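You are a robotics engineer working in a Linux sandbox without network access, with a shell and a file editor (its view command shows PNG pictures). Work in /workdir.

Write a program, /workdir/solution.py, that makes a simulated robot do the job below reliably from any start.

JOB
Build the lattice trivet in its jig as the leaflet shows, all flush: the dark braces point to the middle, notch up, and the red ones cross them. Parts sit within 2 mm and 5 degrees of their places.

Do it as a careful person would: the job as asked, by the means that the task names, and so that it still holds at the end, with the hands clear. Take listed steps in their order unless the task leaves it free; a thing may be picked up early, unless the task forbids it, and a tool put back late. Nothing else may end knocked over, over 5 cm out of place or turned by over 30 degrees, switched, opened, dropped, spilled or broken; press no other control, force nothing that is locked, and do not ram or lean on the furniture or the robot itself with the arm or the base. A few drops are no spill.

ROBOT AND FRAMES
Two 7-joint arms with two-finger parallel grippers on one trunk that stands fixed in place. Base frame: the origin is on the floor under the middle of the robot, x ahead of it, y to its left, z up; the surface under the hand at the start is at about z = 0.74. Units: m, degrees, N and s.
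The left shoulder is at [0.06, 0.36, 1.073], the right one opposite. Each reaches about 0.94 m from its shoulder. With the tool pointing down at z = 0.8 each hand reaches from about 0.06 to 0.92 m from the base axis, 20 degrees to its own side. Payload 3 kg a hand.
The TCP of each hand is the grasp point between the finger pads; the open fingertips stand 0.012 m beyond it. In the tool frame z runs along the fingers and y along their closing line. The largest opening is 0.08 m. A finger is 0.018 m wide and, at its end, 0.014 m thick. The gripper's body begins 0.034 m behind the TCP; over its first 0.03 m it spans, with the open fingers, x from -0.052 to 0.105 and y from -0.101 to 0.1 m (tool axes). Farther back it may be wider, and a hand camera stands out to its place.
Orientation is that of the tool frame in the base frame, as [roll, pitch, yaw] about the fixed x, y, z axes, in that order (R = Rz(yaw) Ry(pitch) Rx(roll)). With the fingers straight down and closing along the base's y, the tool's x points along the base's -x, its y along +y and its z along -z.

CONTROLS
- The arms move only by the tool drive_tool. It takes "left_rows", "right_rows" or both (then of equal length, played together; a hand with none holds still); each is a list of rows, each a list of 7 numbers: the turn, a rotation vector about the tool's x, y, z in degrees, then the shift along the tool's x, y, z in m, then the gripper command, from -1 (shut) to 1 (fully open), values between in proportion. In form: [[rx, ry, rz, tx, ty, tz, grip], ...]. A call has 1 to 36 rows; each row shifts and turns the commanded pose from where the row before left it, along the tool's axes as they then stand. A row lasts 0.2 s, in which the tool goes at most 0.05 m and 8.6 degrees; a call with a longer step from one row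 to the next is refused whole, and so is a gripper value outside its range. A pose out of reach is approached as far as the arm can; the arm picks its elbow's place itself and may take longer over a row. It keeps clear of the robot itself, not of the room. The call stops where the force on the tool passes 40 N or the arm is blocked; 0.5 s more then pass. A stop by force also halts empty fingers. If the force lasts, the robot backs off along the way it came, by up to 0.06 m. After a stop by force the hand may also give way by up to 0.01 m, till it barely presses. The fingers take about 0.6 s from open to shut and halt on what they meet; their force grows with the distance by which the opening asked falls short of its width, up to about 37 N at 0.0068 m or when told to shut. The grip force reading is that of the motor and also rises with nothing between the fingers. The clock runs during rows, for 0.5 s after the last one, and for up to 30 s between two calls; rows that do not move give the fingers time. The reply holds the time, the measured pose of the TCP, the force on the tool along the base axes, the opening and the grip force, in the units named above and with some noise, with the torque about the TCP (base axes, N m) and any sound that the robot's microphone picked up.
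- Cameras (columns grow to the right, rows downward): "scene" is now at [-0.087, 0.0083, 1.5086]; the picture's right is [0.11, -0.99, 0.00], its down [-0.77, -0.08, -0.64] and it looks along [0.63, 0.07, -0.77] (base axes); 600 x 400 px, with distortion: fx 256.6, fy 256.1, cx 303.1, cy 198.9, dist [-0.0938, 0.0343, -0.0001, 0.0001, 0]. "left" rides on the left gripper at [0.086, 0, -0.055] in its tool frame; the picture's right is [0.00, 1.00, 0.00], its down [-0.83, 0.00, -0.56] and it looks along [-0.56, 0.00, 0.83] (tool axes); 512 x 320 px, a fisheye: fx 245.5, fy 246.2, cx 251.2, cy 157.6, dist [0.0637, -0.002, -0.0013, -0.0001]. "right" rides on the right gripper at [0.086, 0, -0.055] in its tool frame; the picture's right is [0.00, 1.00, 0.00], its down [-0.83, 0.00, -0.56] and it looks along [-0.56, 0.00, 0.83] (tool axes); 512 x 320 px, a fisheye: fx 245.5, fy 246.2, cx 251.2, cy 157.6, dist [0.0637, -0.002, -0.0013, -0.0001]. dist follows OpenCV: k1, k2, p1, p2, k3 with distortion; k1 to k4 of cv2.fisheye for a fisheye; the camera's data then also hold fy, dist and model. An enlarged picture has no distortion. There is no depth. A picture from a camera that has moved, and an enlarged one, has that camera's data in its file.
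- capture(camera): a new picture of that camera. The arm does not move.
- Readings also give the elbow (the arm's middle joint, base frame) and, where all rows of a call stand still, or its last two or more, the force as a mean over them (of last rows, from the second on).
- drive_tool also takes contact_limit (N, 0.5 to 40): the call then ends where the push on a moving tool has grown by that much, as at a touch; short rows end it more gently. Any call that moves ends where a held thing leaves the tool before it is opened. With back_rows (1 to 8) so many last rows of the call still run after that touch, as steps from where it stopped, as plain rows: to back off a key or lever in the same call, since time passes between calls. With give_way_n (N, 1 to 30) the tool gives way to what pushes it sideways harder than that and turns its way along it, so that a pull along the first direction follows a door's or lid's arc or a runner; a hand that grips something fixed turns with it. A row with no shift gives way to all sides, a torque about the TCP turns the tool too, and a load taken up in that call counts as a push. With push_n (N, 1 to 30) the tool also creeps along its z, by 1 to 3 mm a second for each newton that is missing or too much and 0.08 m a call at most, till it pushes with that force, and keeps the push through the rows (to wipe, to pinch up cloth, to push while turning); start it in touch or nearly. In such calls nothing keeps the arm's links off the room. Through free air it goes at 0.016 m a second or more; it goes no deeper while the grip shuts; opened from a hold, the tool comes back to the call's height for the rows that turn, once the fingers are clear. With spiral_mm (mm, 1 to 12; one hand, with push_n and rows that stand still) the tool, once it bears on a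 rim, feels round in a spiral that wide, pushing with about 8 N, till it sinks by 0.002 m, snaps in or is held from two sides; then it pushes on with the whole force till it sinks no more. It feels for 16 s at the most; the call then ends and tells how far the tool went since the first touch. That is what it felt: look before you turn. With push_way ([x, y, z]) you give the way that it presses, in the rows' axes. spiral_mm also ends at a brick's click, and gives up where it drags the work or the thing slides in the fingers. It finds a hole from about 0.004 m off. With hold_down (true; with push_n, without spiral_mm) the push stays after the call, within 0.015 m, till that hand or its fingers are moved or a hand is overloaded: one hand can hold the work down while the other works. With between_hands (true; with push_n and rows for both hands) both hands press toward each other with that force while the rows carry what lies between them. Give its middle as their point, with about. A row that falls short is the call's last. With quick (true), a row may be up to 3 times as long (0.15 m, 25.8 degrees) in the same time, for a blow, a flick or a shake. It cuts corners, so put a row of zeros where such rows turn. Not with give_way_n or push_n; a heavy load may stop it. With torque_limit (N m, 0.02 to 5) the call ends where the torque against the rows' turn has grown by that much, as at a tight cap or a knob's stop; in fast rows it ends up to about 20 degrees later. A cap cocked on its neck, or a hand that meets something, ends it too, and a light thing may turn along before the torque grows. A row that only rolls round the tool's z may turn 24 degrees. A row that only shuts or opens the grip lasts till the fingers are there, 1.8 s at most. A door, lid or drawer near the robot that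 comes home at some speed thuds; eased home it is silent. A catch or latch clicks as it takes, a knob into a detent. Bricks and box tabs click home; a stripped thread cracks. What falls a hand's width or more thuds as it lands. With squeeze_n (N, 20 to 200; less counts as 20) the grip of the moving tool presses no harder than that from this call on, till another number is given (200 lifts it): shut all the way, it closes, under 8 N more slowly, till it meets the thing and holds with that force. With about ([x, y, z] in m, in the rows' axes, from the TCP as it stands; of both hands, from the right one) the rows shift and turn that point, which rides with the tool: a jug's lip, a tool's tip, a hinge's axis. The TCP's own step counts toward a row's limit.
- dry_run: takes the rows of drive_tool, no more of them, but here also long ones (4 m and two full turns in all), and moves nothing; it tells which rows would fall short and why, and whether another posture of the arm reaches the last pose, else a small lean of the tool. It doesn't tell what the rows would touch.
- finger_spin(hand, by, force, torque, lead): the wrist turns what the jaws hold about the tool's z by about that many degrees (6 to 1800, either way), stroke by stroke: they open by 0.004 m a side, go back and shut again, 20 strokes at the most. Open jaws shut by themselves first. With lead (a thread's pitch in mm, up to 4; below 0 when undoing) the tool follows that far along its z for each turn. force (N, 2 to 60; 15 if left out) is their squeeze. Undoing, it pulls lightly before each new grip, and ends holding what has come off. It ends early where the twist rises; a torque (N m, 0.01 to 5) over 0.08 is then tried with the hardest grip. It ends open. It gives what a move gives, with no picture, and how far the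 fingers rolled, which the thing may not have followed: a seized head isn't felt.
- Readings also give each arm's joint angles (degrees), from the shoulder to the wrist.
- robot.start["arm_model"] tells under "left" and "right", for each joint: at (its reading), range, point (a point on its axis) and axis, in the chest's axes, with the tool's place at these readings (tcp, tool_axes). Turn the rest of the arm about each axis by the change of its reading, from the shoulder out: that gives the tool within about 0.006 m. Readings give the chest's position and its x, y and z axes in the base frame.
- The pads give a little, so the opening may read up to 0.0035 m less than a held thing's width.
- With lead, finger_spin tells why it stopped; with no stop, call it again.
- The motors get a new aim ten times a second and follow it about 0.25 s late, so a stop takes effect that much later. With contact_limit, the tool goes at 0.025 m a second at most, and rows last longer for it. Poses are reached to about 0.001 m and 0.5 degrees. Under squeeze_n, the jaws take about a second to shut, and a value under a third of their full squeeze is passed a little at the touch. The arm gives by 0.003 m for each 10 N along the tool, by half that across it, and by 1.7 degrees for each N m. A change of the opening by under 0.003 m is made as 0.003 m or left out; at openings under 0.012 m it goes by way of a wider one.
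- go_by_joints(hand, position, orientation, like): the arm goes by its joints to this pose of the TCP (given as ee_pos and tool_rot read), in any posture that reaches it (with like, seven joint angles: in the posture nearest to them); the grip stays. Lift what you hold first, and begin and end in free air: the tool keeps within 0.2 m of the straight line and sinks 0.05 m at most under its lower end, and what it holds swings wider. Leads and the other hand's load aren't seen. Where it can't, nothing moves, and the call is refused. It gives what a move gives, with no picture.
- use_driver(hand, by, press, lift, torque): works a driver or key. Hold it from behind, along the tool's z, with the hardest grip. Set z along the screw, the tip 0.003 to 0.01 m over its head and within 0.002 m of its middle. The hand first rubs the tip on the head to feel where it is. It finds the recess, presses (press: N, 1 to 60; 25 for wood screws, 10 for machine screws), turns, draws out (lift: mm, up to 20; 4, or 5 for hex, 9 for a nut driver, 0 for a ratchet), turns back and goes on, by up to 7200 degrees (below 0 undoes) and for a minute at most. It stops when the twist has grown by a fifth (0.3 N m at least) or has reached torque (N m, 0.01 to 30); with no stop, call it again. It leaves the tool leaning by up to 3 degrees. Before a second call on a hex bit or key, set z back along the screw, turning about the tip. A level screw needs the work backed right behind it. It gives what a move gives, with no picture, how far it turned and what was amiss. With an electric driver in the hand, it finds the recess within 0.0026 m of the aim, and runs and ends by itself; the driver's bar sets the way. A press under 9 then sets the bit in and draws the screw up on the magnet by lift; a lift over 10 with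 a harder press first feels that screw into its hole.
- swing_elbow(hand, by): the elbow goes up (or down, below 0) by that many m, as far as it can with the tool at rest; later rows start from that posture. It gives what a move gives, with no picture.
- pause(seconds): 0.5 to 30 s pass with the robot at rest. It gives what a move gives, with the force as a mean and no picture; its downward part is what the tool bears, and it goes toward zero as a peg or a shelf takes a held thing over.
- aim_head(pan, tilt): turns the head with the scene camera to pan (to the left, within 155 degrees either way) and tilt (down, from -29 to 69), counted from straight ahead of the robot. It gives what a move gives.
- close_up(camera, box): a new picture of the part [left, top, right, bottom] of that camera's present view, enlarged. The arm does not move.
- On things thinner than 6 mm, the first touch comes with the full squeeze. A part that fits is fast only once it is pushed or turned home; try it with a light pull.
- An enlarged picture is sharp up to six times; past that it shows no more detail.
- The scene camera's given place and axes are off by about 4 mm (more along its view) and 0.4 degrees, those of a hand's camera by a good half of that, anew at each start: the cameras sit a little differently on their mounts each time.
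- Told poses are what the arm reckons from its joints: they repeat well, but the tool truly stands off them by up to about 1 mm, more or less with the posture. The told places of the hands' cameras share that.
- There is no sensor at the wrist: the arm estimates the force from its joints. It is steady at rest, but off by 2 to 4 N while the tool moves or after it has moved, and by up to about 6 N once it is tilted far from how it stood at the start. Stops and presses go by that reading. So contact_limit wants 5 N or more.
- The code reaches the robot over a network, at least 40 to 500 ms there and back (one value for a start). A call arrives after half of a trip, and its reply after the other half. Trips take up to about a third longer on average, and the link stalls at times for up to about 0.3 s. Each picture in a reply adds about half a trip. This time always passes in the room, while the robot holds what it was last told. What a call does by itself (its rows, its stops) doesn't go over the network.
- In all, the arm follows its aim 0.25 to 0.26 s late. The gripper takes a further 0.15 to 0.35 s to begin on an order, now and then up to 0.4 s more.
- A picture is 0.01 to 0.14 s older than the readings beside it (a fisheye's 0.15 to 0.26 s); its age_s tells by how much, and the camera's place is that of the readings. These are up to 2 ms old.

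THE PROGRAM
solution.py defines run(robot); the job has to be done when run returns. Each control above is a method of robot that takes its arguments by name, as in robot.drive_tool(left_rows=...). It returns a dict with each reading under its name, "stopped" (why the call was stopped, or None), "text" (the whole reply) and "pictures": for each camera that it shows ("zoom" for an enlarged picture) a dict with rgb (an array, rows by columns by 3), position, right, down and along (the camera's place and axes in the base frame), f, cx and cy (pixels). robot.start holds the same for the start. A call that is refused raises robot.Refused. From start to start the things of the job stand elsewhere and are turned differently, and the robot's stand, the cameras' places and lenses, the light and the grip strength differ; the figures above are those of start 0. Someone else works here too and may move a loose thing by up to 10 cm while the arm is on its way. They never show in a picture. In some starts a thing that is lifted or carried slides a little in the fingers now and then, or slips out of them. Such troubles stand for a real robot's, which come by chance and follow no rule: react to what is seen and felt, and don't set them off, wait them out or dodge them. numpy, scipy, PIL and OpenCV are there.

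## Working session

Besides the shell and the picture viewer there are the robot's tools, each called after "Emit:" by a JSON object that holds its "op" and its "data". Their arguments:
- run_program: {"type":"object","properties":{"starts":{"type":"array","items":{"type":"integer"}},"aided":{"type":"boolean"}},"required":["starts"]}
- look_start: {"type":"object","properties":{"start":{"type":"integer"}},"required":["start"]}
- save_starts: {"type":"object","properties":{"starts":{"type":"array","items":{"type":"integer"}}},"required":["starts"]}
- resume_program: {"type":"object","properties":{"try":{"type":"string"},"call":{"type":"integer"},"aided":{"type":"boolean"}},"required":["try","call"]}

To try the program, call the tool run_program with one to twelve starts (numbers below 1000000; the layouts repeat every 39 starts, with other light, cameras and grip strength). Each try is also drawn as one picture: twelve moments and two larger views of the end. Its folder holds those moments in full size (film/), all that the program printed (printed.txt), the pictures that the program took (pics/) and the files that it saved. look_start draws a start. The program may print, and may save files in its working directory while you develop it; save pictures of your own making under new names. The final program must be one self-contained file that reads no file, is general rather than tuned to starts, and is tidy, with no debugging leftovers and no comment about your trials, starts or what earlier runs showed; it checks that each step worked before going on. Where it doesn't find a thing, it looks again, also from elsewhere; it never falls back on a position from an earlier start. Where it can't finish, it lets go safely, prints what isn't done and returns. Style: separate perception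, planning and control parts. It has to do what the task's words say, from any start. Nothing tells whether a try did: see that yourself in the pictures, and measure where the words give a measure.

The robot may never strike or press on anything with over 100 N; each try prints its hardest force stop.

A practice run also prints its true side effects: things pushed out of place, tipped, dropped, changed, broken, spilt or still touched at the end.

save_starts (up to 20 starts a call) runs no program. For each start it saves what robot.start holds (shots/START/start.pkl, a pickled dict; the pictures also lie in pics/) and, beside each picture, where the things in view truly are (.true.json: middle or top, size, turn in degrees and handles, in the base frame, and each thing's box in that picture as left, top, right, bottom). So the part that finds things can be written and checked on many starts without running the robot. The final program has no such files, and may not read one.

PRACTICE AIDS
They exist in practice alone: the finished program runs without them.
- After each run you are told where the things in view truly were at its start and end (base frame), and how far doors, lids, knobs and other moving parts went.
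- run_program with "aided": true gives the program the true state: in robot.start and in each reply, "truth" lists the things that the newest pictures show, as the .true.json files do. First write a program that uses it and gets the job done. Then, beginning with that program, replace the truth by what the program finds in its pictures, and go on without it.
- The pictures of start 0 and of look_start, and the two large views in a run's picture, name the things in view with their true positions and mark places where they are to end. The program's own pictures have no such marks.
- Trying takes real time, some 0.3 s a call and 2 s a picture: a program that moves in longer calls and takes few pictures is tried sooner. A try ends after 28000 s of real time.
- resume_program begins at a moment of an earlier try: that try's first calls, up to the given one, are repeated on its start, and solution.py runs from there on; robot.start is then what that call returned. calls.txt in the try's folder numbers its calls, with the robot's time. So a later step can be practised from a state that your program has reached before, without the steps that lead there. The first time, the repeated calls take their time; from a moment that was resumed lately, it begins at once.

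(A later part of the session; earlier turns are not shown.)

```bash
cd /workdir && wc -l src/*.py dev/*.py && cat src/a_geometry.py src/b_vision.py
```

```text
  162 src/a_geometry.py
  191 src/b_vision.py
  275 src/c_finding.py
  303 src/d_planning.py
  152 src/e_control.py
  292 src/f_builder.py
   18 dev/aims.py
   41 dev/collect.py
  103 dev/eng0.py
   34 dev/explore_base.py
   42 dev/hooks.py
   26 dev/lib.py
    6 dev/make.py
   44 dev/meas.py
   11 dev/mont.py
   20 dev/pics.py
   24 dev/replay.py
    4 dev/sub.py
   19 dev/sum.py
   58 dev/tail.py
 1825 total
"""Builds the lattice trivet in its jig.

Perception fits models of the jig and the parts to edges in the pictures. Planning picks a hand
and a grip that reach both a part and its place. Control carries the part there, lines it up in
the hand camera, seats it and checks it. Lengths are in m and angles in degrees; poses are 4 x 4.
"""
import itertools
from collections import namedtuple

import cv2
import numpy as np
from numpy.linalg import inv, norm
from scipy import ndimage
from scipy.spatial import ConvexHull
from scipy.spatial.transform import Rotation

# ------------------------------------------------------------------------------------------------
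# Geometry and models
# ------------------------------------------------------------------------------------------------

MM = 1e-3


def shift(x=0.0, y=0.0, z=0.0):
    pose = np.eye(4)
    pose[:3, 3] = x, y, z
    return pose


def turn(roll=0.0, pitch=0.0, yaw=0.0):
    pose = np.eye(4)
    pose[:3, :3] = Rotation.from_euler("xyz", [roll, pitch, yaw], degrees=True).as_matrix()
    return pose


def twist(steps):
    """Poses from rows of a shift in mm and a rotation vector in degrees."""
    steps = np.asarray(steps, float)
    poses = np.tile(np.eye(4), steps.shape[:-1] + (1, 1))
    poses[..., :3, 3] = steps[..., :3] * MM
    poses[..., :3, :3] = Rotation.from_rotvec(steps[..., 3:], degrees=True).as_matrix()
    return poses


def untwist(pose):
    return np.r_[pose[:3, 3] / MM, Rotation.from_matrix(pose[:3, :3]).as_rotvec(degrees=True)]


def apply(pose, points):
    """Points moved by a pose, or by each of a stack of poses."""
    points = np.asarray(points, float)
    moved = points @ np.swapaxes(pose[..., :3, :3], -1, -2)
    return moved + (pose[:3, 3] if pose.ndim == 2 else pose[:, None, :3, 3])


def heading(pose):
    return np.degrees(np.arctan2(pose[1, 0], pose[0, 0]))


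def grid(*axes):
    return np.array(list(itertools.product(*[np.atleast_1d(axis) for axis in axes])), float)


def span(half, step):
    return np.arange(-round(half / step), round(half / step) + 1) * step


class Solid:
    """A shape made of convex pieces, each a material and its corners in mm."""

    def __init__(self, pieces):
        self.materials = [material for material, _ in pieces]
        self.corners = [np.array(corners) * MM for _, corners in pieces]
        hulls = [ConvexHull(corners) for corners in self.corners]
        planes = [np.unique(hull.equations.round(7), axis=0) for hull in hulls]
        most = max(map(len, planes))
        self.planes = np.array([np.resize(piece, (most, 4)) for piece in planes])
        # A face that other pieces of its material stand over, as in a notch, gets half the light.
        alike = [np.vstack([corners for material, corners in pieces if material == own]) for own in self.materials]
        self.light = np.array([1 - 0.5 * (corners * MM @ piece[:, :3].T + piece[:, 3] > MM).any(0)
                               for corners, piece in zip(alike, self.planes)])
        self.edges = np.array([
            hull.points[np.delete(hull.simplices[face], corner)]
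            for hull in hulls for (face, corner), other in np.ndenumerate(hull.neighbors)
            if face < other and hull.equations[face, :3] @ hull.equations[other, :3] < 0.999])
        self.low, self.high = self.edges.min((0, 1)), self.edges.max((0, 1))

    def distance(self, points):
        """How far the points lie outside the shape; never more than the true distance."""
        sides = np.einsum("...k,pqk->...pq", points, self.planes[..., :3]) + self.planes[..., 3]
        return sides.max(-1).min(-1)


class Frame:
    """A pose that may ride on another frame and may carry a solid."""

    def __init__(self, local, parent=None, solid=None):
        self.local, self.parent, self.solid = local, parent, solid

    @property
    def pose(self):
        return self.local if self.parent is None else self.parent.pose @ self.local

    def rides_on(self, other):
        return self is other or (self.parent is not None and self.parent.rides_on(other))


# Sizes in mm. A part has its origin in its middle, x along its length and z toward its notches.
HEIGHT, PITCH, NOTCH_DEPTH, RAIL_HEIGHT, BASE_HEIGHT = 17.0, 62.0, 8.6, 7.0, 12.0
LINES = np.array([-1.5, -0.5, 0.5, 1.5]) * PITCH
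FINGERTIP = 12.2


def notch_wall(x, side, half_width):
    """Corners of a notch's chamfered wall at x, with the wood on the given side of it."""
    top, sides = HEIGHT / 2, (-half_width, half_width)
    return np.vstack([grid(x, sides, (top - NOTCH_DEPTH, top - 1.6)), grid(x + side, sides, top)])


def bar_solid():
    top, bed, sides = HEIGHT / 2, HEIGHT / 2 - NOTCH_DEPTH, (-4, 4)
    starts = [grid(-113, sides, (bed, top))] + [notch_wall(x + 4.2, 1, 4) for x in LINES]
    ends = [notch_wall(x - 4.2, -1, 4) for x in LINES] + [grid(113, sides, (bed, top))]
    teeth = [np.vstack(tooth) for tooth in zip(starts, ends)]
    return Solid([("pale", piece) for piece in [grid((-113, 113), sides, (-top, bed))] + teeth])


def brace_solid(material):
    top, bed, sides = HEIGHT / 2, HEIGHT / 2 - NOTCH_DEPTH, (-3.5, 3.5)
    half = np.vstack([notch_wall(3.7, 1, 3.5), grid(3.7, sides, -top), grid(34.2, sides, (-top, top)),
                      grid(36.4, 0, (-top, top)), grid(37.7, 0, (1.4 - top, top - 1.4))])
    pieces = [half, half * [-1, 1, 1], grid((-3.7, 3.7), sides, (-top, bed))]
    return Solid([(material, piece) for piece in pieces])


def jig_solid():
    """The jig has its origin in the middle of its floor and its rails along x."""
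    pieces = [("blue", grid((-124, 124), (-132, 132), (-BASE_HEIGHT, 0)))]
    teeth = zip(np.r_[-120, LINES + 4.6], np.r_[LINES - 4.6, 120])
    rail = [grid(tooth, (102, 113.6), (0, RAIL_HEIGHT)) for tooth in teeth]
    rail.append(grid((-120, 120), (113.6, 130), (0, RAIL_HEIGHT)))
    return Solid(pieces + [("rail", piece * [1, side, 1]) for piece in rail for side in (1, -1)])


def fingers_solid(opening):
    """The room that the two fingers take up, in the tool frame."""
    y = opening / MM / 2
    pad = grid((-10.5, 10.5), (y, y + 16), (-11, FINGERTIP + 1))
    stem = np.vstack([grid((-11, 11), (y, y + 17), -9), grid((-13, 13), (y, y + 28), -40)])
    return Solid([(None, piece * [1, side, 1]) for piece in (pad, stem) for side in (1, -1)])


NOTCH_UP, NOTCH_DOWN = 0, 180
Kind = namedtuple("Kind", "name colour solid length width stances")
BAR = Kind("bar", "pale", bar_solid(), 226 * MM, 8 * MM, (NOTCH_UP, NOTCH_DOWN))
DARK = Kind("dark brace", "dark", brace_solid("dark"), 75.4 * MM, 7 * MM, (NOTCH_UP,))
RED = Kind("red brace", "red", brace_solid("red"), 75.4 * MM, 7 * MM, (NOTCH_DOWN,))
JIG = jig_solid()
# The leaflet is a board that leans back over a flat foot; its origin is the middle of its lower edge.
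LEAFLET = Solid([("paper", np.vstack([grid((0, 3), (-211, 211), 0), grid((153, 156), (-211, 211), 255)])),
                 (None, grid((3, 195), (-211, 211), (0, 2)))])
WALL = Solid([(None, grid((0, 100), (-1000, 1000), (0, 1000)))])


# ------------------------------------------------------------------------------------------------
# Perception: fitting models to the edges in pictures
# ------------------------------------------------------------------------------------------------

# Colours are compared as tones: log brightness and two weighted log colour ratios.
TONE = np.array([[1 / 3, 1 / 3, 1 / 3], [2.0, -2.0, 0.0], [1.0, 1.0, -2.0]]).T
BLACK_LEVEL = 8.0
COLOURS = {"table": (85, 85, 87), "pale": (165, 150, 115), "rail": (165, 120, 80), "blue": (80, 105, 130),
           "dark": (72, 46, 34), "red": (130, 42, 42), "paper": (195, 193, 195), None: (np.nan,) * 3}
TONES = {name: np.log(np.add(rgb, BLACK_LEVEL) / np.add(COLOURS["table"], BLACK_LEVEL)) @ TONE
         for name, rgb in COLOURS.items()}
SIDE_SHADE = -0.6


def lookup(image, pixels, outside=0.0):
    flat = pixels.reshape(-1, 2).astype(np.float32)
    table = np.resize(flat, (len(flat) // 1024 + 1, 1024, 2))
    values = cv2.remap(image, table, None, cv2.INTER_LINEAR, borderValue=(outside,) * 4)
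    return values.reshape(-1, *image.shape[2:])[:len(flat)].reshape(pixels.shape[:-1] + image.shape[2:])


def camera_pose(picture):
    pose = shift(*picture["position"])
    axes = np.array([picture["right"], picture["down"], picture["along"]]).T
    pose[:3, :3] = Rotation.from_matrix(axes).as_matrix()
    return pose


class View:
    """An enlarged picture, the frame of its camera and what is known to block its sight."""

    def __init__(self, picture, camera, blockers=()):
        self.rgb = picture["rgb"].astype(np.float32) + BLACK_LEVEL
        self.focal, self.centre = picture["f"], np.array([picture["cx"], picture["cy"]])
        self.camera, self.blockers = camera, list(blockers)
        self._tones = {}

    def project(self, points):
        local = apply(inv(self.camera.pose), points)
        return self.focal * local[..., :2] / np.maximum(local[..., 2:], 1e-3) + self.centre

    def shows(self, pixels, margin=0):
        size = np.array(self.rgb.shape[1::-1])
        return ((pixels >= margin) & (pixels <= size - 1 - margin)).all(-1)

    def tones(self, blur):
        if blur not in self._tones:
            self._tones[blur] = (np.log(cv2.GaussianBlur(self.rgb, (0, 0), blur)) @ TONE).astype(np.float32)
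        return self._tones[blur]

    def render(self, pixels, bodies):
        """The depth and the tone that the bodies, on a grey table, would have at these pixels."""
        depth, tone = np.full(len(pixels), np.inf), np.zeros((len(pixels), 3))
        rays = np.c_[(pixels - self.centre) / self.focal, np.ones(len(pixels))]
        for body in bodies + self.blockers:
            solid, seen_from = body.solid, inv(body.pose) @ self.camera.pose
            origin, ways = seen_from[:3, 3], rays @ seen_from[:3, :3].T + 1e-12
            walls = (np.array([solid.low, solid.high])[:, None] - origin) / ways
            near = np.flatnonzero(walls.min(0).max(1) <= walls.max(0).min(1))
            slope = np.einsum("nk,pqk->npq", ways[near], solid.planes[..., :3])
            reach = -(solid.planes[..., :3] @ origin + solid.planes[..., 3]) / slope
            entries = np.where(slope < 0, reach, -np.inf)
            entry, leave = entries.max(2), np.where(slope > 0, reach, np.inf).min(2)
            entry[(entry > leave) | (entry < 0)] = np.inf
            hit = np.flatnonzero(entry.min(1) < depth[near])
            piece = entry[hit].argmin(1)
            face = piece, entries[hit, piece].argmax(1)
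            upward = solid.planes[face][:, :3] @ body.pose[2, :3] * solid.light[face]
            depth[near[hit]] = entry[hit, piece]
            tone[near[hit]] = np.array([TONES[material] for material in solid.materials])[piece]
            tone[near[hit], 0] += SIDE_SHADE * (1 - np.maximum(upward, 0))
        return depth, tone


class Outline:
    """Points on those edges of a body that a view should show, with the change of tone across."""

    def __init__(self, view, body, bodies, spacing=5):
        self.view, self.body = view, body
        edges = body.solid.edges
        ahead = apply(inv(view.camera.pose) @ body.pose, edges)[..., 2]
        size = norm(edges[:, 1] - edges[:, 0], axis=1) * view.focal / np.maximum(ahead.mean(1), 0.05)
        counts = np.ceil(size / spacing).astype(int)
        edge = np.repeat(np.arange(len(edges)), counts)
        share = np.concatenate([(np.arange(count) + 0.5) / count for count in counts])
        along = edges[edge, 1] - edges[edge, 0]
        points = edges[edge, 0] + share[:, None] * along
        pixels = view.project(apply(body.pose, points))
        tangent = view.project(apply(body.pose, points + along * 1e-3)) - pixels
        across = tangent[:, ::-1] * [1, -1] / (norm(tangent, axis=1, keepdims=True) + 1e-12)
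        inside = np.flatnonzero(view.shows(pixels, 6) & (norm(tangent, axis=1) > 3e-3))
        probes = pixels[inside] + np.multiply.outer([-2.5, -0.5, 0.5, 2.5], across[inside])
        depth, tone = view.render(probes.reshape(-1, 2), bodies)
        depth, tone = depth.reshape(4, -1), tone.reshape(4, -1, 3)
        own_depth = apply(inv(view.camera.pose) @ body.pose, points[inside])[:, 2]
        change = tone[2] - tone[1]
        clear = ((depth[1:3].min(0) > own_depth * (1 - 3 / view.focal)) & (norm(change, axis=1) > 0.3)
                 & (norm(tone[0] - tone[1], axis=1) < 0.2) & (norm(tone[3] - tone[2], axis=1) < 0.2))
        keep = inside[clear]
        self.points, self.across = points[keep], across[keep]
        self.change = change[clear] / norm(change[clear], axis=1, keepdims=True)
        # Points on one edge share their errors, so a long edge counts less than its length.
        self.weight = 1 / np.sqrt(1 + np.bincount(edge[keep], minlength=len(edges))[edge[keep]] / 3)

    def pixels(self):
        return self.view.project(apply(self.body.pose, self.points))

    def measure(self, reach):
        """For each point, how many pixels away the matching edge lies, and how clear that is (0 to 1)."""
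        offsets = span(reach + 3.5, 0.5)
        line = self.pixels()[:, None] + offsets[:, None] * self.across[:, None]
        along = (self.across[:, ::-1] * [1, -1])[:, None]
        # The power undoes most of the camera's gamma, which would shift each edge toward its dark side.
        light = sum(lookup(self.view.rgb, line + k * along, 90.0) ** 1.5 for k in (-1.5, 0, 1.5))
        slope = ndimage.gaussian_filter1d(light, 2.0, axis=1, order=1) * 2 / 1.5
        slope /= ndimage.uniform_filter1d(light, 41, axis=1, mode="nearest")
        match = np.einsum("nok,nk->no", slope @ TONE, self.change)
        before, middle, after = match[:, 5:-7], match[:, 6:-6], match[:, 7:-5]
        clarity = np.clip((middle - 0.015) / 0.05, 0, 1) * (middle >= before) * (middle > after)
        nearness = np.exp(-0.5 * (offsets[6:-6] / reach) ** 2)
        best = np.arange(len(match)), (clarity * np.sqrt(np.abs(middle)) * nearness).argmax(1)
        bend = np.minimum(before[best] - 2 * middle[best] + after[best], -1e-9)
        fraction = np.clip(0.5 * (before[best] - after[best]) / bend, -1, 1)
        return offsets[6:-6][best[1]] + 0.5 * fraction, clarity[best]

    def agreement(self):
        """The share of the outline that the picture bears out, and how much its crosswise edges speak for it."""
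        if len(self.points) < 6:
            return 0.0, 0.0
        offset, clarity = self.measure(2.0)
        borne_out = np.minimum(2 * clarity, 1) * np.exp(-(offset / 1.3) ** 2)
        lengthwise = self.view.project(apply(self.body.pose, self.points + [MM, 0, 0])) - self.pixels()
        crosswise = np.abs((lengthwise * self.across).sum(1)) > 0.6 * norm(lengthwise, axis=1)
        return np.average(borne_out, weights=self.weight), (borne_out - 0.25) @ (self.weight * crosswise)

    def slopes(self, frame):
        """How many pixels each point moves across its edge for each mm and degree of a frame."""
        view = self.view
        sign = int(self.body.rides_on(frame)) - int(view.camera.rides_on(frame))
        to_camera = inv(view.camera.pose) @ frame.pose
        local = apply(inv(frame.pose) @ self.body.pose, self.points)
        seen = apply(to_camera, local)
        way = np.c_[self.across, -(self.across * seen[:, :2]).sum(1) / seen[:, 2]] * view.focal / seen[:, 2:]
        way = way @ to_camera[:3, :3]
        return sign * np.c_[way * MM, np.radians(np.cross(local, way))]


def search(view, body, bodies, frame, steps, blur=1.5):
    """Moves the frame that a body rides on by that one of the steps which suits the picture best."""
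    outline = Outline(view, body, bodies, spacing=8)
    if len(outline.points) < 6:
        return
    tones = view.tones(blur)
    pixels = view.project(apply(frame.pose @ twist(steps) @ inv(frame.pose) @ body.pose, outline.points))
    rise = lookup(tones, pixels + blur * outline.across) - lookup(tones, pixels - blur * outline.across)
    match = np.einsum("snk,nk->sn", rise, outline.change) * view.shows(pixels, 2 * blur)
    frame.local = frame.local @ twist(steps[(np.tanh(match / 0.3) @ outline.weight).argmax()])


def fit(views, targets, bodies, doubts, reaches=(5, 3, 2)):
    """Adjusts frames until the edges of the targets lie on those in the views.

    doubts gives, for each frame that may move, how far it may be off: three lengths in mm and three
    angles. A tuple of frames moves as one. Edges are sought within each of the reaches (pixels) in turn.
    """
    groups = [key if isinstance(key, tuple) else (key,) for key in doubts]
    starts = {frame: frame.local for group in groups for frame in group}
    scale = np.concatenate([np.asarray(doubt, float) for doubt in doubts.values()])
    state = np.zeros(len(scale))
    for reach in reaches:
        outlines = [Outline(view, target, bodies) for view in views for target in targets]
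        outlines = [outline for outline in outlines if len(outline.points)]
        if not outlines:
            return
        offset, clarity = np.hstack([outline.measure(reach) for outline in outlines])
        slopes = np.block([[sum(map(outline.slopes, group)) for group in groups] for outline in outlines]) * scale
        weight = clarity * np.concatenate([outline.weight for outline in outlines]) / 0.5 ** 2
        step = np.zeros(len(scale))
        for width in np.geomspace(2 * reach, reach / 2, 8):
            weighted = slopes.T * weight / (1 + ((offset - slopes @ step) / width) ** 2) ** 2
            step = np.linalg.solve(weighted @ slopes + np.eye(len(scale)), weighted @ offset - state)
        state += step
        for group, change in zip(groups, (state * scale).reshape(-1, 6)):
            for frame in group:
                frame.local = starts[frame] @ twist(change)


def support(view, body, bodies):
    return Outline(view, body, bodies).agreement()[0]
```

```bash
cd /workdir && cat src/c_finding.py
```

```text
# ------------------------------------------------------------------------------------------------
# Perception: finding things on the table
# ------------------------------------------------------------------------------------------------

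class Overhead:
    """A picture redrawn from above, as if all that it shows lay at one height."""

    def __init__(self, view, origin, half_size, cell):
        self.view, self.origin, self.cell = view, origin, cell
        self.points = grid(span(half_size[0], cell), span(half_size[1], cell), 0)
        self.shape = len(span(half_size[0], cell)), len(span(half_size[1], cell))
        self.pixels = view.project(apply(origin, self.points))
        self.known = view.shows(self.pixels).reshape(self.shape)
        tones = lookup(view.tones(0.7), self.pixels).reshape(*self.shape, 3)
        self.tones = tones - self._table_tone(tones)

    def _table_tone(self, tones):
        """The tone of the bare table at each cell; light and lens tint it unevenly."""
        grey = self.known & (norm(tones[..., 1:], axis=2) < 0.6)
        table = np.median(tones[grey], axis=0) if grey.any() else np.zeros(3)
        for tolerance in (0.3, 0.2):
            bare = (self.known & (norm(tones - table, axis=2) < tolerance)).astype(np.float32)[..., None]
            sums = cv2.blur(np.dstack([tones * bare, bare]), (round(0.15 / self.cell),) * 2)
            table = (sums[..., :3] + 0.02 * table) / (sums[..., 3:] + 0.02)
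        return table

    def hide(self, bodies):
        """Leaves out the cells that show one of these bodies."""
        cover = np.zeros(self.view.rgb.shape[:2], np.uint8)
        for body in bodies:
            for corners in body.solid.corners:
                outline = cv2.convexHull(self.view.project(apply(body.pose, corners)).round().astype(np.int32))
                cv2.fillConvexPoly(cover, outline, 1)
        self.known &= lookup(cv2.dilate(cover, np.ones((3, 3))), self.pixels).reshape(self.shape) == 0

    def likeness(self, material):
        """From 0 to 1, how much each cell has the colour of a material."""
        light, hue = self.tones[..., 0], self.tones[..., 1:]
        if material == "paper":
            alike = np.clip(light / 0.3, 0, 1) * np.exp(-(norm(hue, axis=2) / 0.35) ** 2)
        else:
            own = TONES[material]
            amount = hue @ own[1:] / (own[1:] @ own[1:])
            stray = norm(hue - amount[..., None] * own[1:], axis=2)
            alike = np.clip(2 * amount - 0.3, 0, 1) * np.exp(-(stray / (0.15 + 0.3 * norm(hue, axis=2))) ** 2)
            alike *= np.clip(2.5 - 3 * np.abs(light - own[0] - SIDE_SHADE / 3), 0, 1)
        return (alike * self.known).astype(np.float32)

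    def match(self, patches, yaws):
        """The best score and yaw at each cell for a pattern of (material, weight, middle, size) patches."""
        layers = {material: self.likeness(material) for material in {patch[0] for patch in patches}}
        steps = span(max(norm(np.abs(middle) + np.divide(size, 2)) for _, _, middle, size in patches), self.cell)
        offsets = grid(steps, steps, 0)
        best, best_yaw = np.full(self.shape, -np.inf), np.zeros(self.shape)
        for yaw in yaws:
            local, kernels = apply(turn(yaw=-yaw), offsets)[:, :2], dict.fromkeys(layers, 0)
            for material, weight, middle, size in patches:
                inside = np.clip((np.divide(size, 2) - np.abs(local - middle)) / self.cell + 0.5, 0, 1).prod(1)
                kernels[material] += weight * inside.reshape(len(steps), -1) / inside.sum()
            score = sum(cv2.filter2D(layers[material], -1, kernel, borderType=cv2.BORDER_CONSTANT)
                        for material, kernel in kernels.items())
            best_yaw[score > best] = yaw
            best = np.maximum(best, score)
        return best.ravel(), best_yaw.ravel()

    def pose_at(self, index, yaw):
        return self.origin @ shift(*self.points[index]) @ turn(yaw=yaw)


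def stitch(pictures):
    """One picture out of enlarged tiles that a camera took without moving."""
    focal = np.mean([picture["f"] for picture in pictures])
    corners = np.vstack([(np.array([(0, 0), picture["rgb"].shape[1::-1]]) - [picture["cx"], picture["cy"]])
                         * focal / picture["f"] for picture in pictures])
    centre, size = -corners.min(0), np.ptp(corners, axis=0).astype(int)
    total = np.zeros((size[1], size[0], 4), np.float32)
    for picture in pictures:
        rows, columns = picture["rgb"].shape[:2]
        feather = np.outer(np.bartlett(rows), np.bartlett(columns))[..., None] ** 2
        zoom = focal / picture["f"]
        warp = np.c_[np.eye(2) * zoom, centre - zoom * np.array([picture["cx"], picture["cy"]])]
        total += cv2.warpAffine(np.dstack([picture["rgb"] * feather, feather]), warp, tuple(size))
    rgb = np.where(total[..., 3:] > 0, total[..., :3] / np.maximum(total[..., 3:], 1e-20), 90)
    return dict(pictures[0], rgb=rgb, f=focal, cx=centre[0], cy=centre[1])


def level(across, yaw, height=0.0, tilt=0.0):
    """The doubt about a thing that stands on a level surface."""
    return across, across, height, tilt, tilt, yaw


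def find_jig(view, table_height):
    overhead = Overhead(view, shift(0.65, 0, table_height + BASE_HEIGHT * MM), (0.35, 0.5), 4 * MM)
    patches = [("blue", 0.5, (0, 0), (0.24, 0.2))] + [("rail", 0.25, (0, y), (0.24, 0.024)) for y in (-0.116, 0.116)]
    score, yaw = overhead.match(patches, span(90, 3))
    jig = Frame(overhead.pose_at(score.argmax(), yaw[score.argmax()]), solid=JIG)
    search(view, jig, [jig], jig, grid(span(8, 2), span(8, 2), 0, 0, 0, span(3, 1)), blur=3)
    fit([view], [jig], [jig], {jig: level(5, 2, height=3)}, reaches=(8, 5, 3))
    return jig if score.max() > 0.5 and support(view, jig, [jig]) > 0.4 else None


def find_table_edge(view, table, yaw):
    """How far from its origin, in that direction, the wooden band round the table lies."""
    overhead = Overhead(view, table @ turn(yaw=yaw) @ shift(0.5), (0.3, 0.45), 3 * MM)
    warmth = overhead.tones[..., 1:] @ TONES["rail"][1:] * overhead.known
    ridge = np.median(warmth - ndimage.median_filter(warmth, (13, 1)), axis=1)
    return 0.5 + span(0.3, overhead.cell)[(ridge > 0.6 * ridge.max()).argmax()]


def find_leaflet(view, table, jig):
    """The leaflet, found by its lower edge behind the jig."""
    overhead = Overhead(view, table @ shift(0.17), (0.13, 0.45), 3 * MM)
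    patches = [("paper", 1, (0.012, 0), (0.024, 0.42)), ("paper", -1, (-0.008, 0), (0.016, 0.42))]
    patches += [("paper", -0.25, (0.012, y), (0.024, 0.02)) for y in (-0.225, 0.225)]
    score, yaw = overhead.match(patches, span(20, 2))
    leaflet = Frame(overhead.pose_at(score.argmax(), yaw[score.argmax()]), solid=LEAFLET)
    search(view, leaflet, [jig, leaflet], leaflet, grid(span(8, 1), span(16, 1), 0, 0, 0, span(2, 0.5)))
    fit([view], [leaflet], [jig, leaflet], {leaflet: level(4, 1)})
    return leaflet if score.max() > 0.4 else None


class Part(Frame):
    """A bar or a brace."""

    def __init__(self, kind, local, parent=None):
        super().__init__(local, parent, kind.solid)
        self.kind, self.inspected = kind, False
        self.spine = grid(span(kind.length / 2 - 2 * MM, 4 * MM), 0, 0)

    @property
    def stance(self):
        """How far it is rolled about its length: NOTCH_UP, NOTCH_DOWN or, on a side, 90 or 270."""
        return round(np.degrees(np.arctan2(self.pose[2, 1], self.pose[2, 2])) / 90) % 4 * 90

    @property
    def spot(self):
        """The level frame under its middle, on what it rests on."""
        return self.pose @ inv(resting(self.kind, self.stance))

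    def is_near(self, other):
        return self.kind is other.kind and other.solid.distance(apply(inv(other.pose) @ self.pose, self.spine)).max() < 0.004


def standing_height(kind, stance):
    return kind.width if stance % 180 else HEIGHT * MM


def resting(kind, stance):
    """The pose of a part above the spot that it rests on."""
    return shift(z=standing_height(kind, stance) / 2) @ turn(roll=stance)


def settle(view, kind, spot, others, slack, likely):
    """The part, in the stance that suits the picture best, within slack mm of a spot; and its support."""
    tries = []
    swing = np.degrees(slack * MM / kind.length)
    steps = grid(span(slack, slack / 6), span(slack, slack / 8), 0, 0, 0, span(swing, swing / 4))
    blur = max(1.5, round(slack * MM / 12 * view.focal / norm(spot[:3, 3] - view.camera.pose[:3, 3])))
    for stance in (NOTCH_UP, NOTCH_DOWN, 90, 270):
        foot = Frame(spot)
        part = Part(kind, resting(kind, stance), foot)
        search(view, part, others + [part], foot, steps, blur)
        fit([view], [part], others + [part], {foot: level(2, 2, height=0.5)}, reaches=(2 * blur, 2))
        share, detail = Outline(view, part, others + [part]).agreement()
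        tries.append((share + detail / 25 + 0.08 * (stance in likely), Part(kind, part.pose), share))
    max(tries, key=lambda attempt: attempt[0])[1].tries = [t[0] for t in tries]
    return max(tries, key=lambda attempt: attempt[0])[1:]


def streaks(overhead, kind):
    """Spots, the best first, where a streak of a part's colour and length lies."""
    colour, length = kind.colour, kind.length
    patches = [(colour, 1, (0, 0), (length, 0.008))]
    patches += [(colour, -0.2, (0, side * 0.017), (length, 0.006)) for side in (1, -1)]
    patches += [(colour, -0.1, (side * (length / 2 + 0.014), 0), (0.012, 0.008)) for side in (1, -1)]
    score, yaw = overhead.match(patches, np.arange(-90, 90, 0.45 / length))
    while score.max() > 0.25:
        best = score.argmax()
        yield overhead.pose_at(best, yaw[best])
        near = apply(turn(yaw=-yaw[best]), overhead.points - overhead.points[best])
        score[(np.abs(near[:, 0]) < 0.85 * length) & (np.abs(near[:, 1]) < 0.014)] = 0


def find_parts(view, middle, half_size, known):
    """The parts that lie on the table round its point middle, apart from the known bodies."""
    rise = shift(z=12 * MM)
    overhead = Overhead(view, middle @ rise, half_size, 2 * MM)
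    overhead.hide(known + view.blockers)
    found = []
    for kind in (RED, BAR, DARK):
        for spot in itertools.islice(streaks(overhead, kind), 16):
            part, share = settle(view, kind, spot @ inv(rise), known + found, 10, kind.stances)
            inside = (np.abs(apply(inv(middle) @ part.pose, part.spine)[:, :2]) < half_size).all()
            if share > 0.55 and inside and not any(overlap(part, other) for other in found):
                part.support = share
                found.append(part)
        overhead.hide(found)
    return found


def overlap(part, other):
    return (other.solid.distance(apply(inv(other.pose) @ part.pose, part.spine)) < 0).sum() > 2


ARM_DOUBT = (0.7, 0.7, 0.7, 0.15, 0.15, 0.15)


class Scene:
    """What is known of the table and the things on it."""

    def __init__(self, jig):
        self.jig = jig
        self.lattice = Frame(np.eye(4), jig)
        self.leaflet = self.wall = self.middle = self.half_size = None
        self.loose, self.built = [], {}

    @property
    def table(self):
        return self.jig.pose @ shift(z=-BASE_HEIGHT * MM)

    def bodies(self, without=None):
        fixed = [body for body in (self.jig, self.leaflet) if body]
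        return fixed + [part for part in [*self.built.values(), *self.loose] if part is not without]

    def find_surroundings(self, view):
        far, left, near, right = (find_table_edge(view, self.table, yaw) for yaw in (0, 90, 180, 270))
        self.wall = Frame(self.table @ shift(far), solid=WALL)
        self.middle = self.table @ shift((far - near) / 2, (left - right) / 2)
        self.half_size = np.array([far + near, left + right]) / 2 - 0.02
        self.leaflet = find_leaflet(view, self.table, self.jig)

    def find_loose_parts(self, view):
        """Aligns the head's view on the jig, and finds the parts in it."""
        known = [self.jig, *self.built.values()]
        search(view, self.jig, known, view.camera, grid(span(16, 2), span(16, 2), 0, 0, 0, 0), blur=3)
        fit([view], [self.jig], known, {view.camera: (6, 6, 8, 0.4, 0.4, 0.4)}, reaches=(8, 5, 3))
        self.find_surroundings(view)
        found = find_parts(view, self.middle, self.half_size, known + [self.leaflet])
        self.loose = [next((old for old in self.loose if old.inspected and old.is_near(new)), new) for new in found]

    def measure_hold(self, view, tool, load):
        """The held part's pose in the tool; the same fit corrects the tool's frame and the lattice."""
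        grip = Frame(np.eye(4), tool)
        held = Part(load.kind, load.local, grip)
        bodies = self.bodies() + [held]
        near = [part for part in self.built.values() if view.shows(view.project(apply(part.pose, part.spine))).any()]
        seats = [part.local for part in near]
        self.lattice.local = np.eye(4)
        doubts = {tool: ARM_DOUBT, **{part: level(0.25, 0.1) for part in near}}
        if len(self.built) >= len(LINES):
            doubts[self.lattice] = level(0.4, 0.15)
        targets = [held, self.jig] + near
        search(view, held, bodies, grip, grid(span(8, 1), 0, span(3, 1), 0, span(6, 1), 0))
        fit([view], targets, bodies, {**doubts, grip: (1.5, 0.3, 1, 0.5, 1, 0.3)}, reaches=(8, 5, 3, 2))
        # Seen end on, a part shows its tilt poorly; so it is taken to have stayed unless it clearly slid.
        slide = untwist(grip.local)
        if norm(slide[:3]) < 1.5 and abs(slide[4]) < 1.3:
            grip.local = np.eye(4)
            fit([view], targets, bodies, {**doubts, grip: (0.7, 0.3, 0.35, 0.5, 0.35, 0.3)}, reaches=(3, 2))
        for part, seat in zip(near, seats):
            part.local = seat
        return grip.local @ load.local

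    def clearance(self, poses, points, without=None):
        """How near the points (x, y, z, radius), moved by any of the poses, come to anything; 0.02 m at most."""
        moved = apply(np.reshape(poses, (-1, 4, 4)), points[:, :3]).reshape(-1, 3)
        radii = np.resize(points[:, 3], len(moved))
        least = min(0.02, (moved[:, 2] - radii).min() - self.table[2, 3])
        for body in self.bodies(without) + [self.wall]:
            local = apply(inv(body.pose), moved)
            near = ((local > body.solid.low - 0.025) & (local < body.solid.high + 0.025)).all(1)
            least = (body.solid.distance(local[near]) - radii[near]).min(initial=least)
        return least
```

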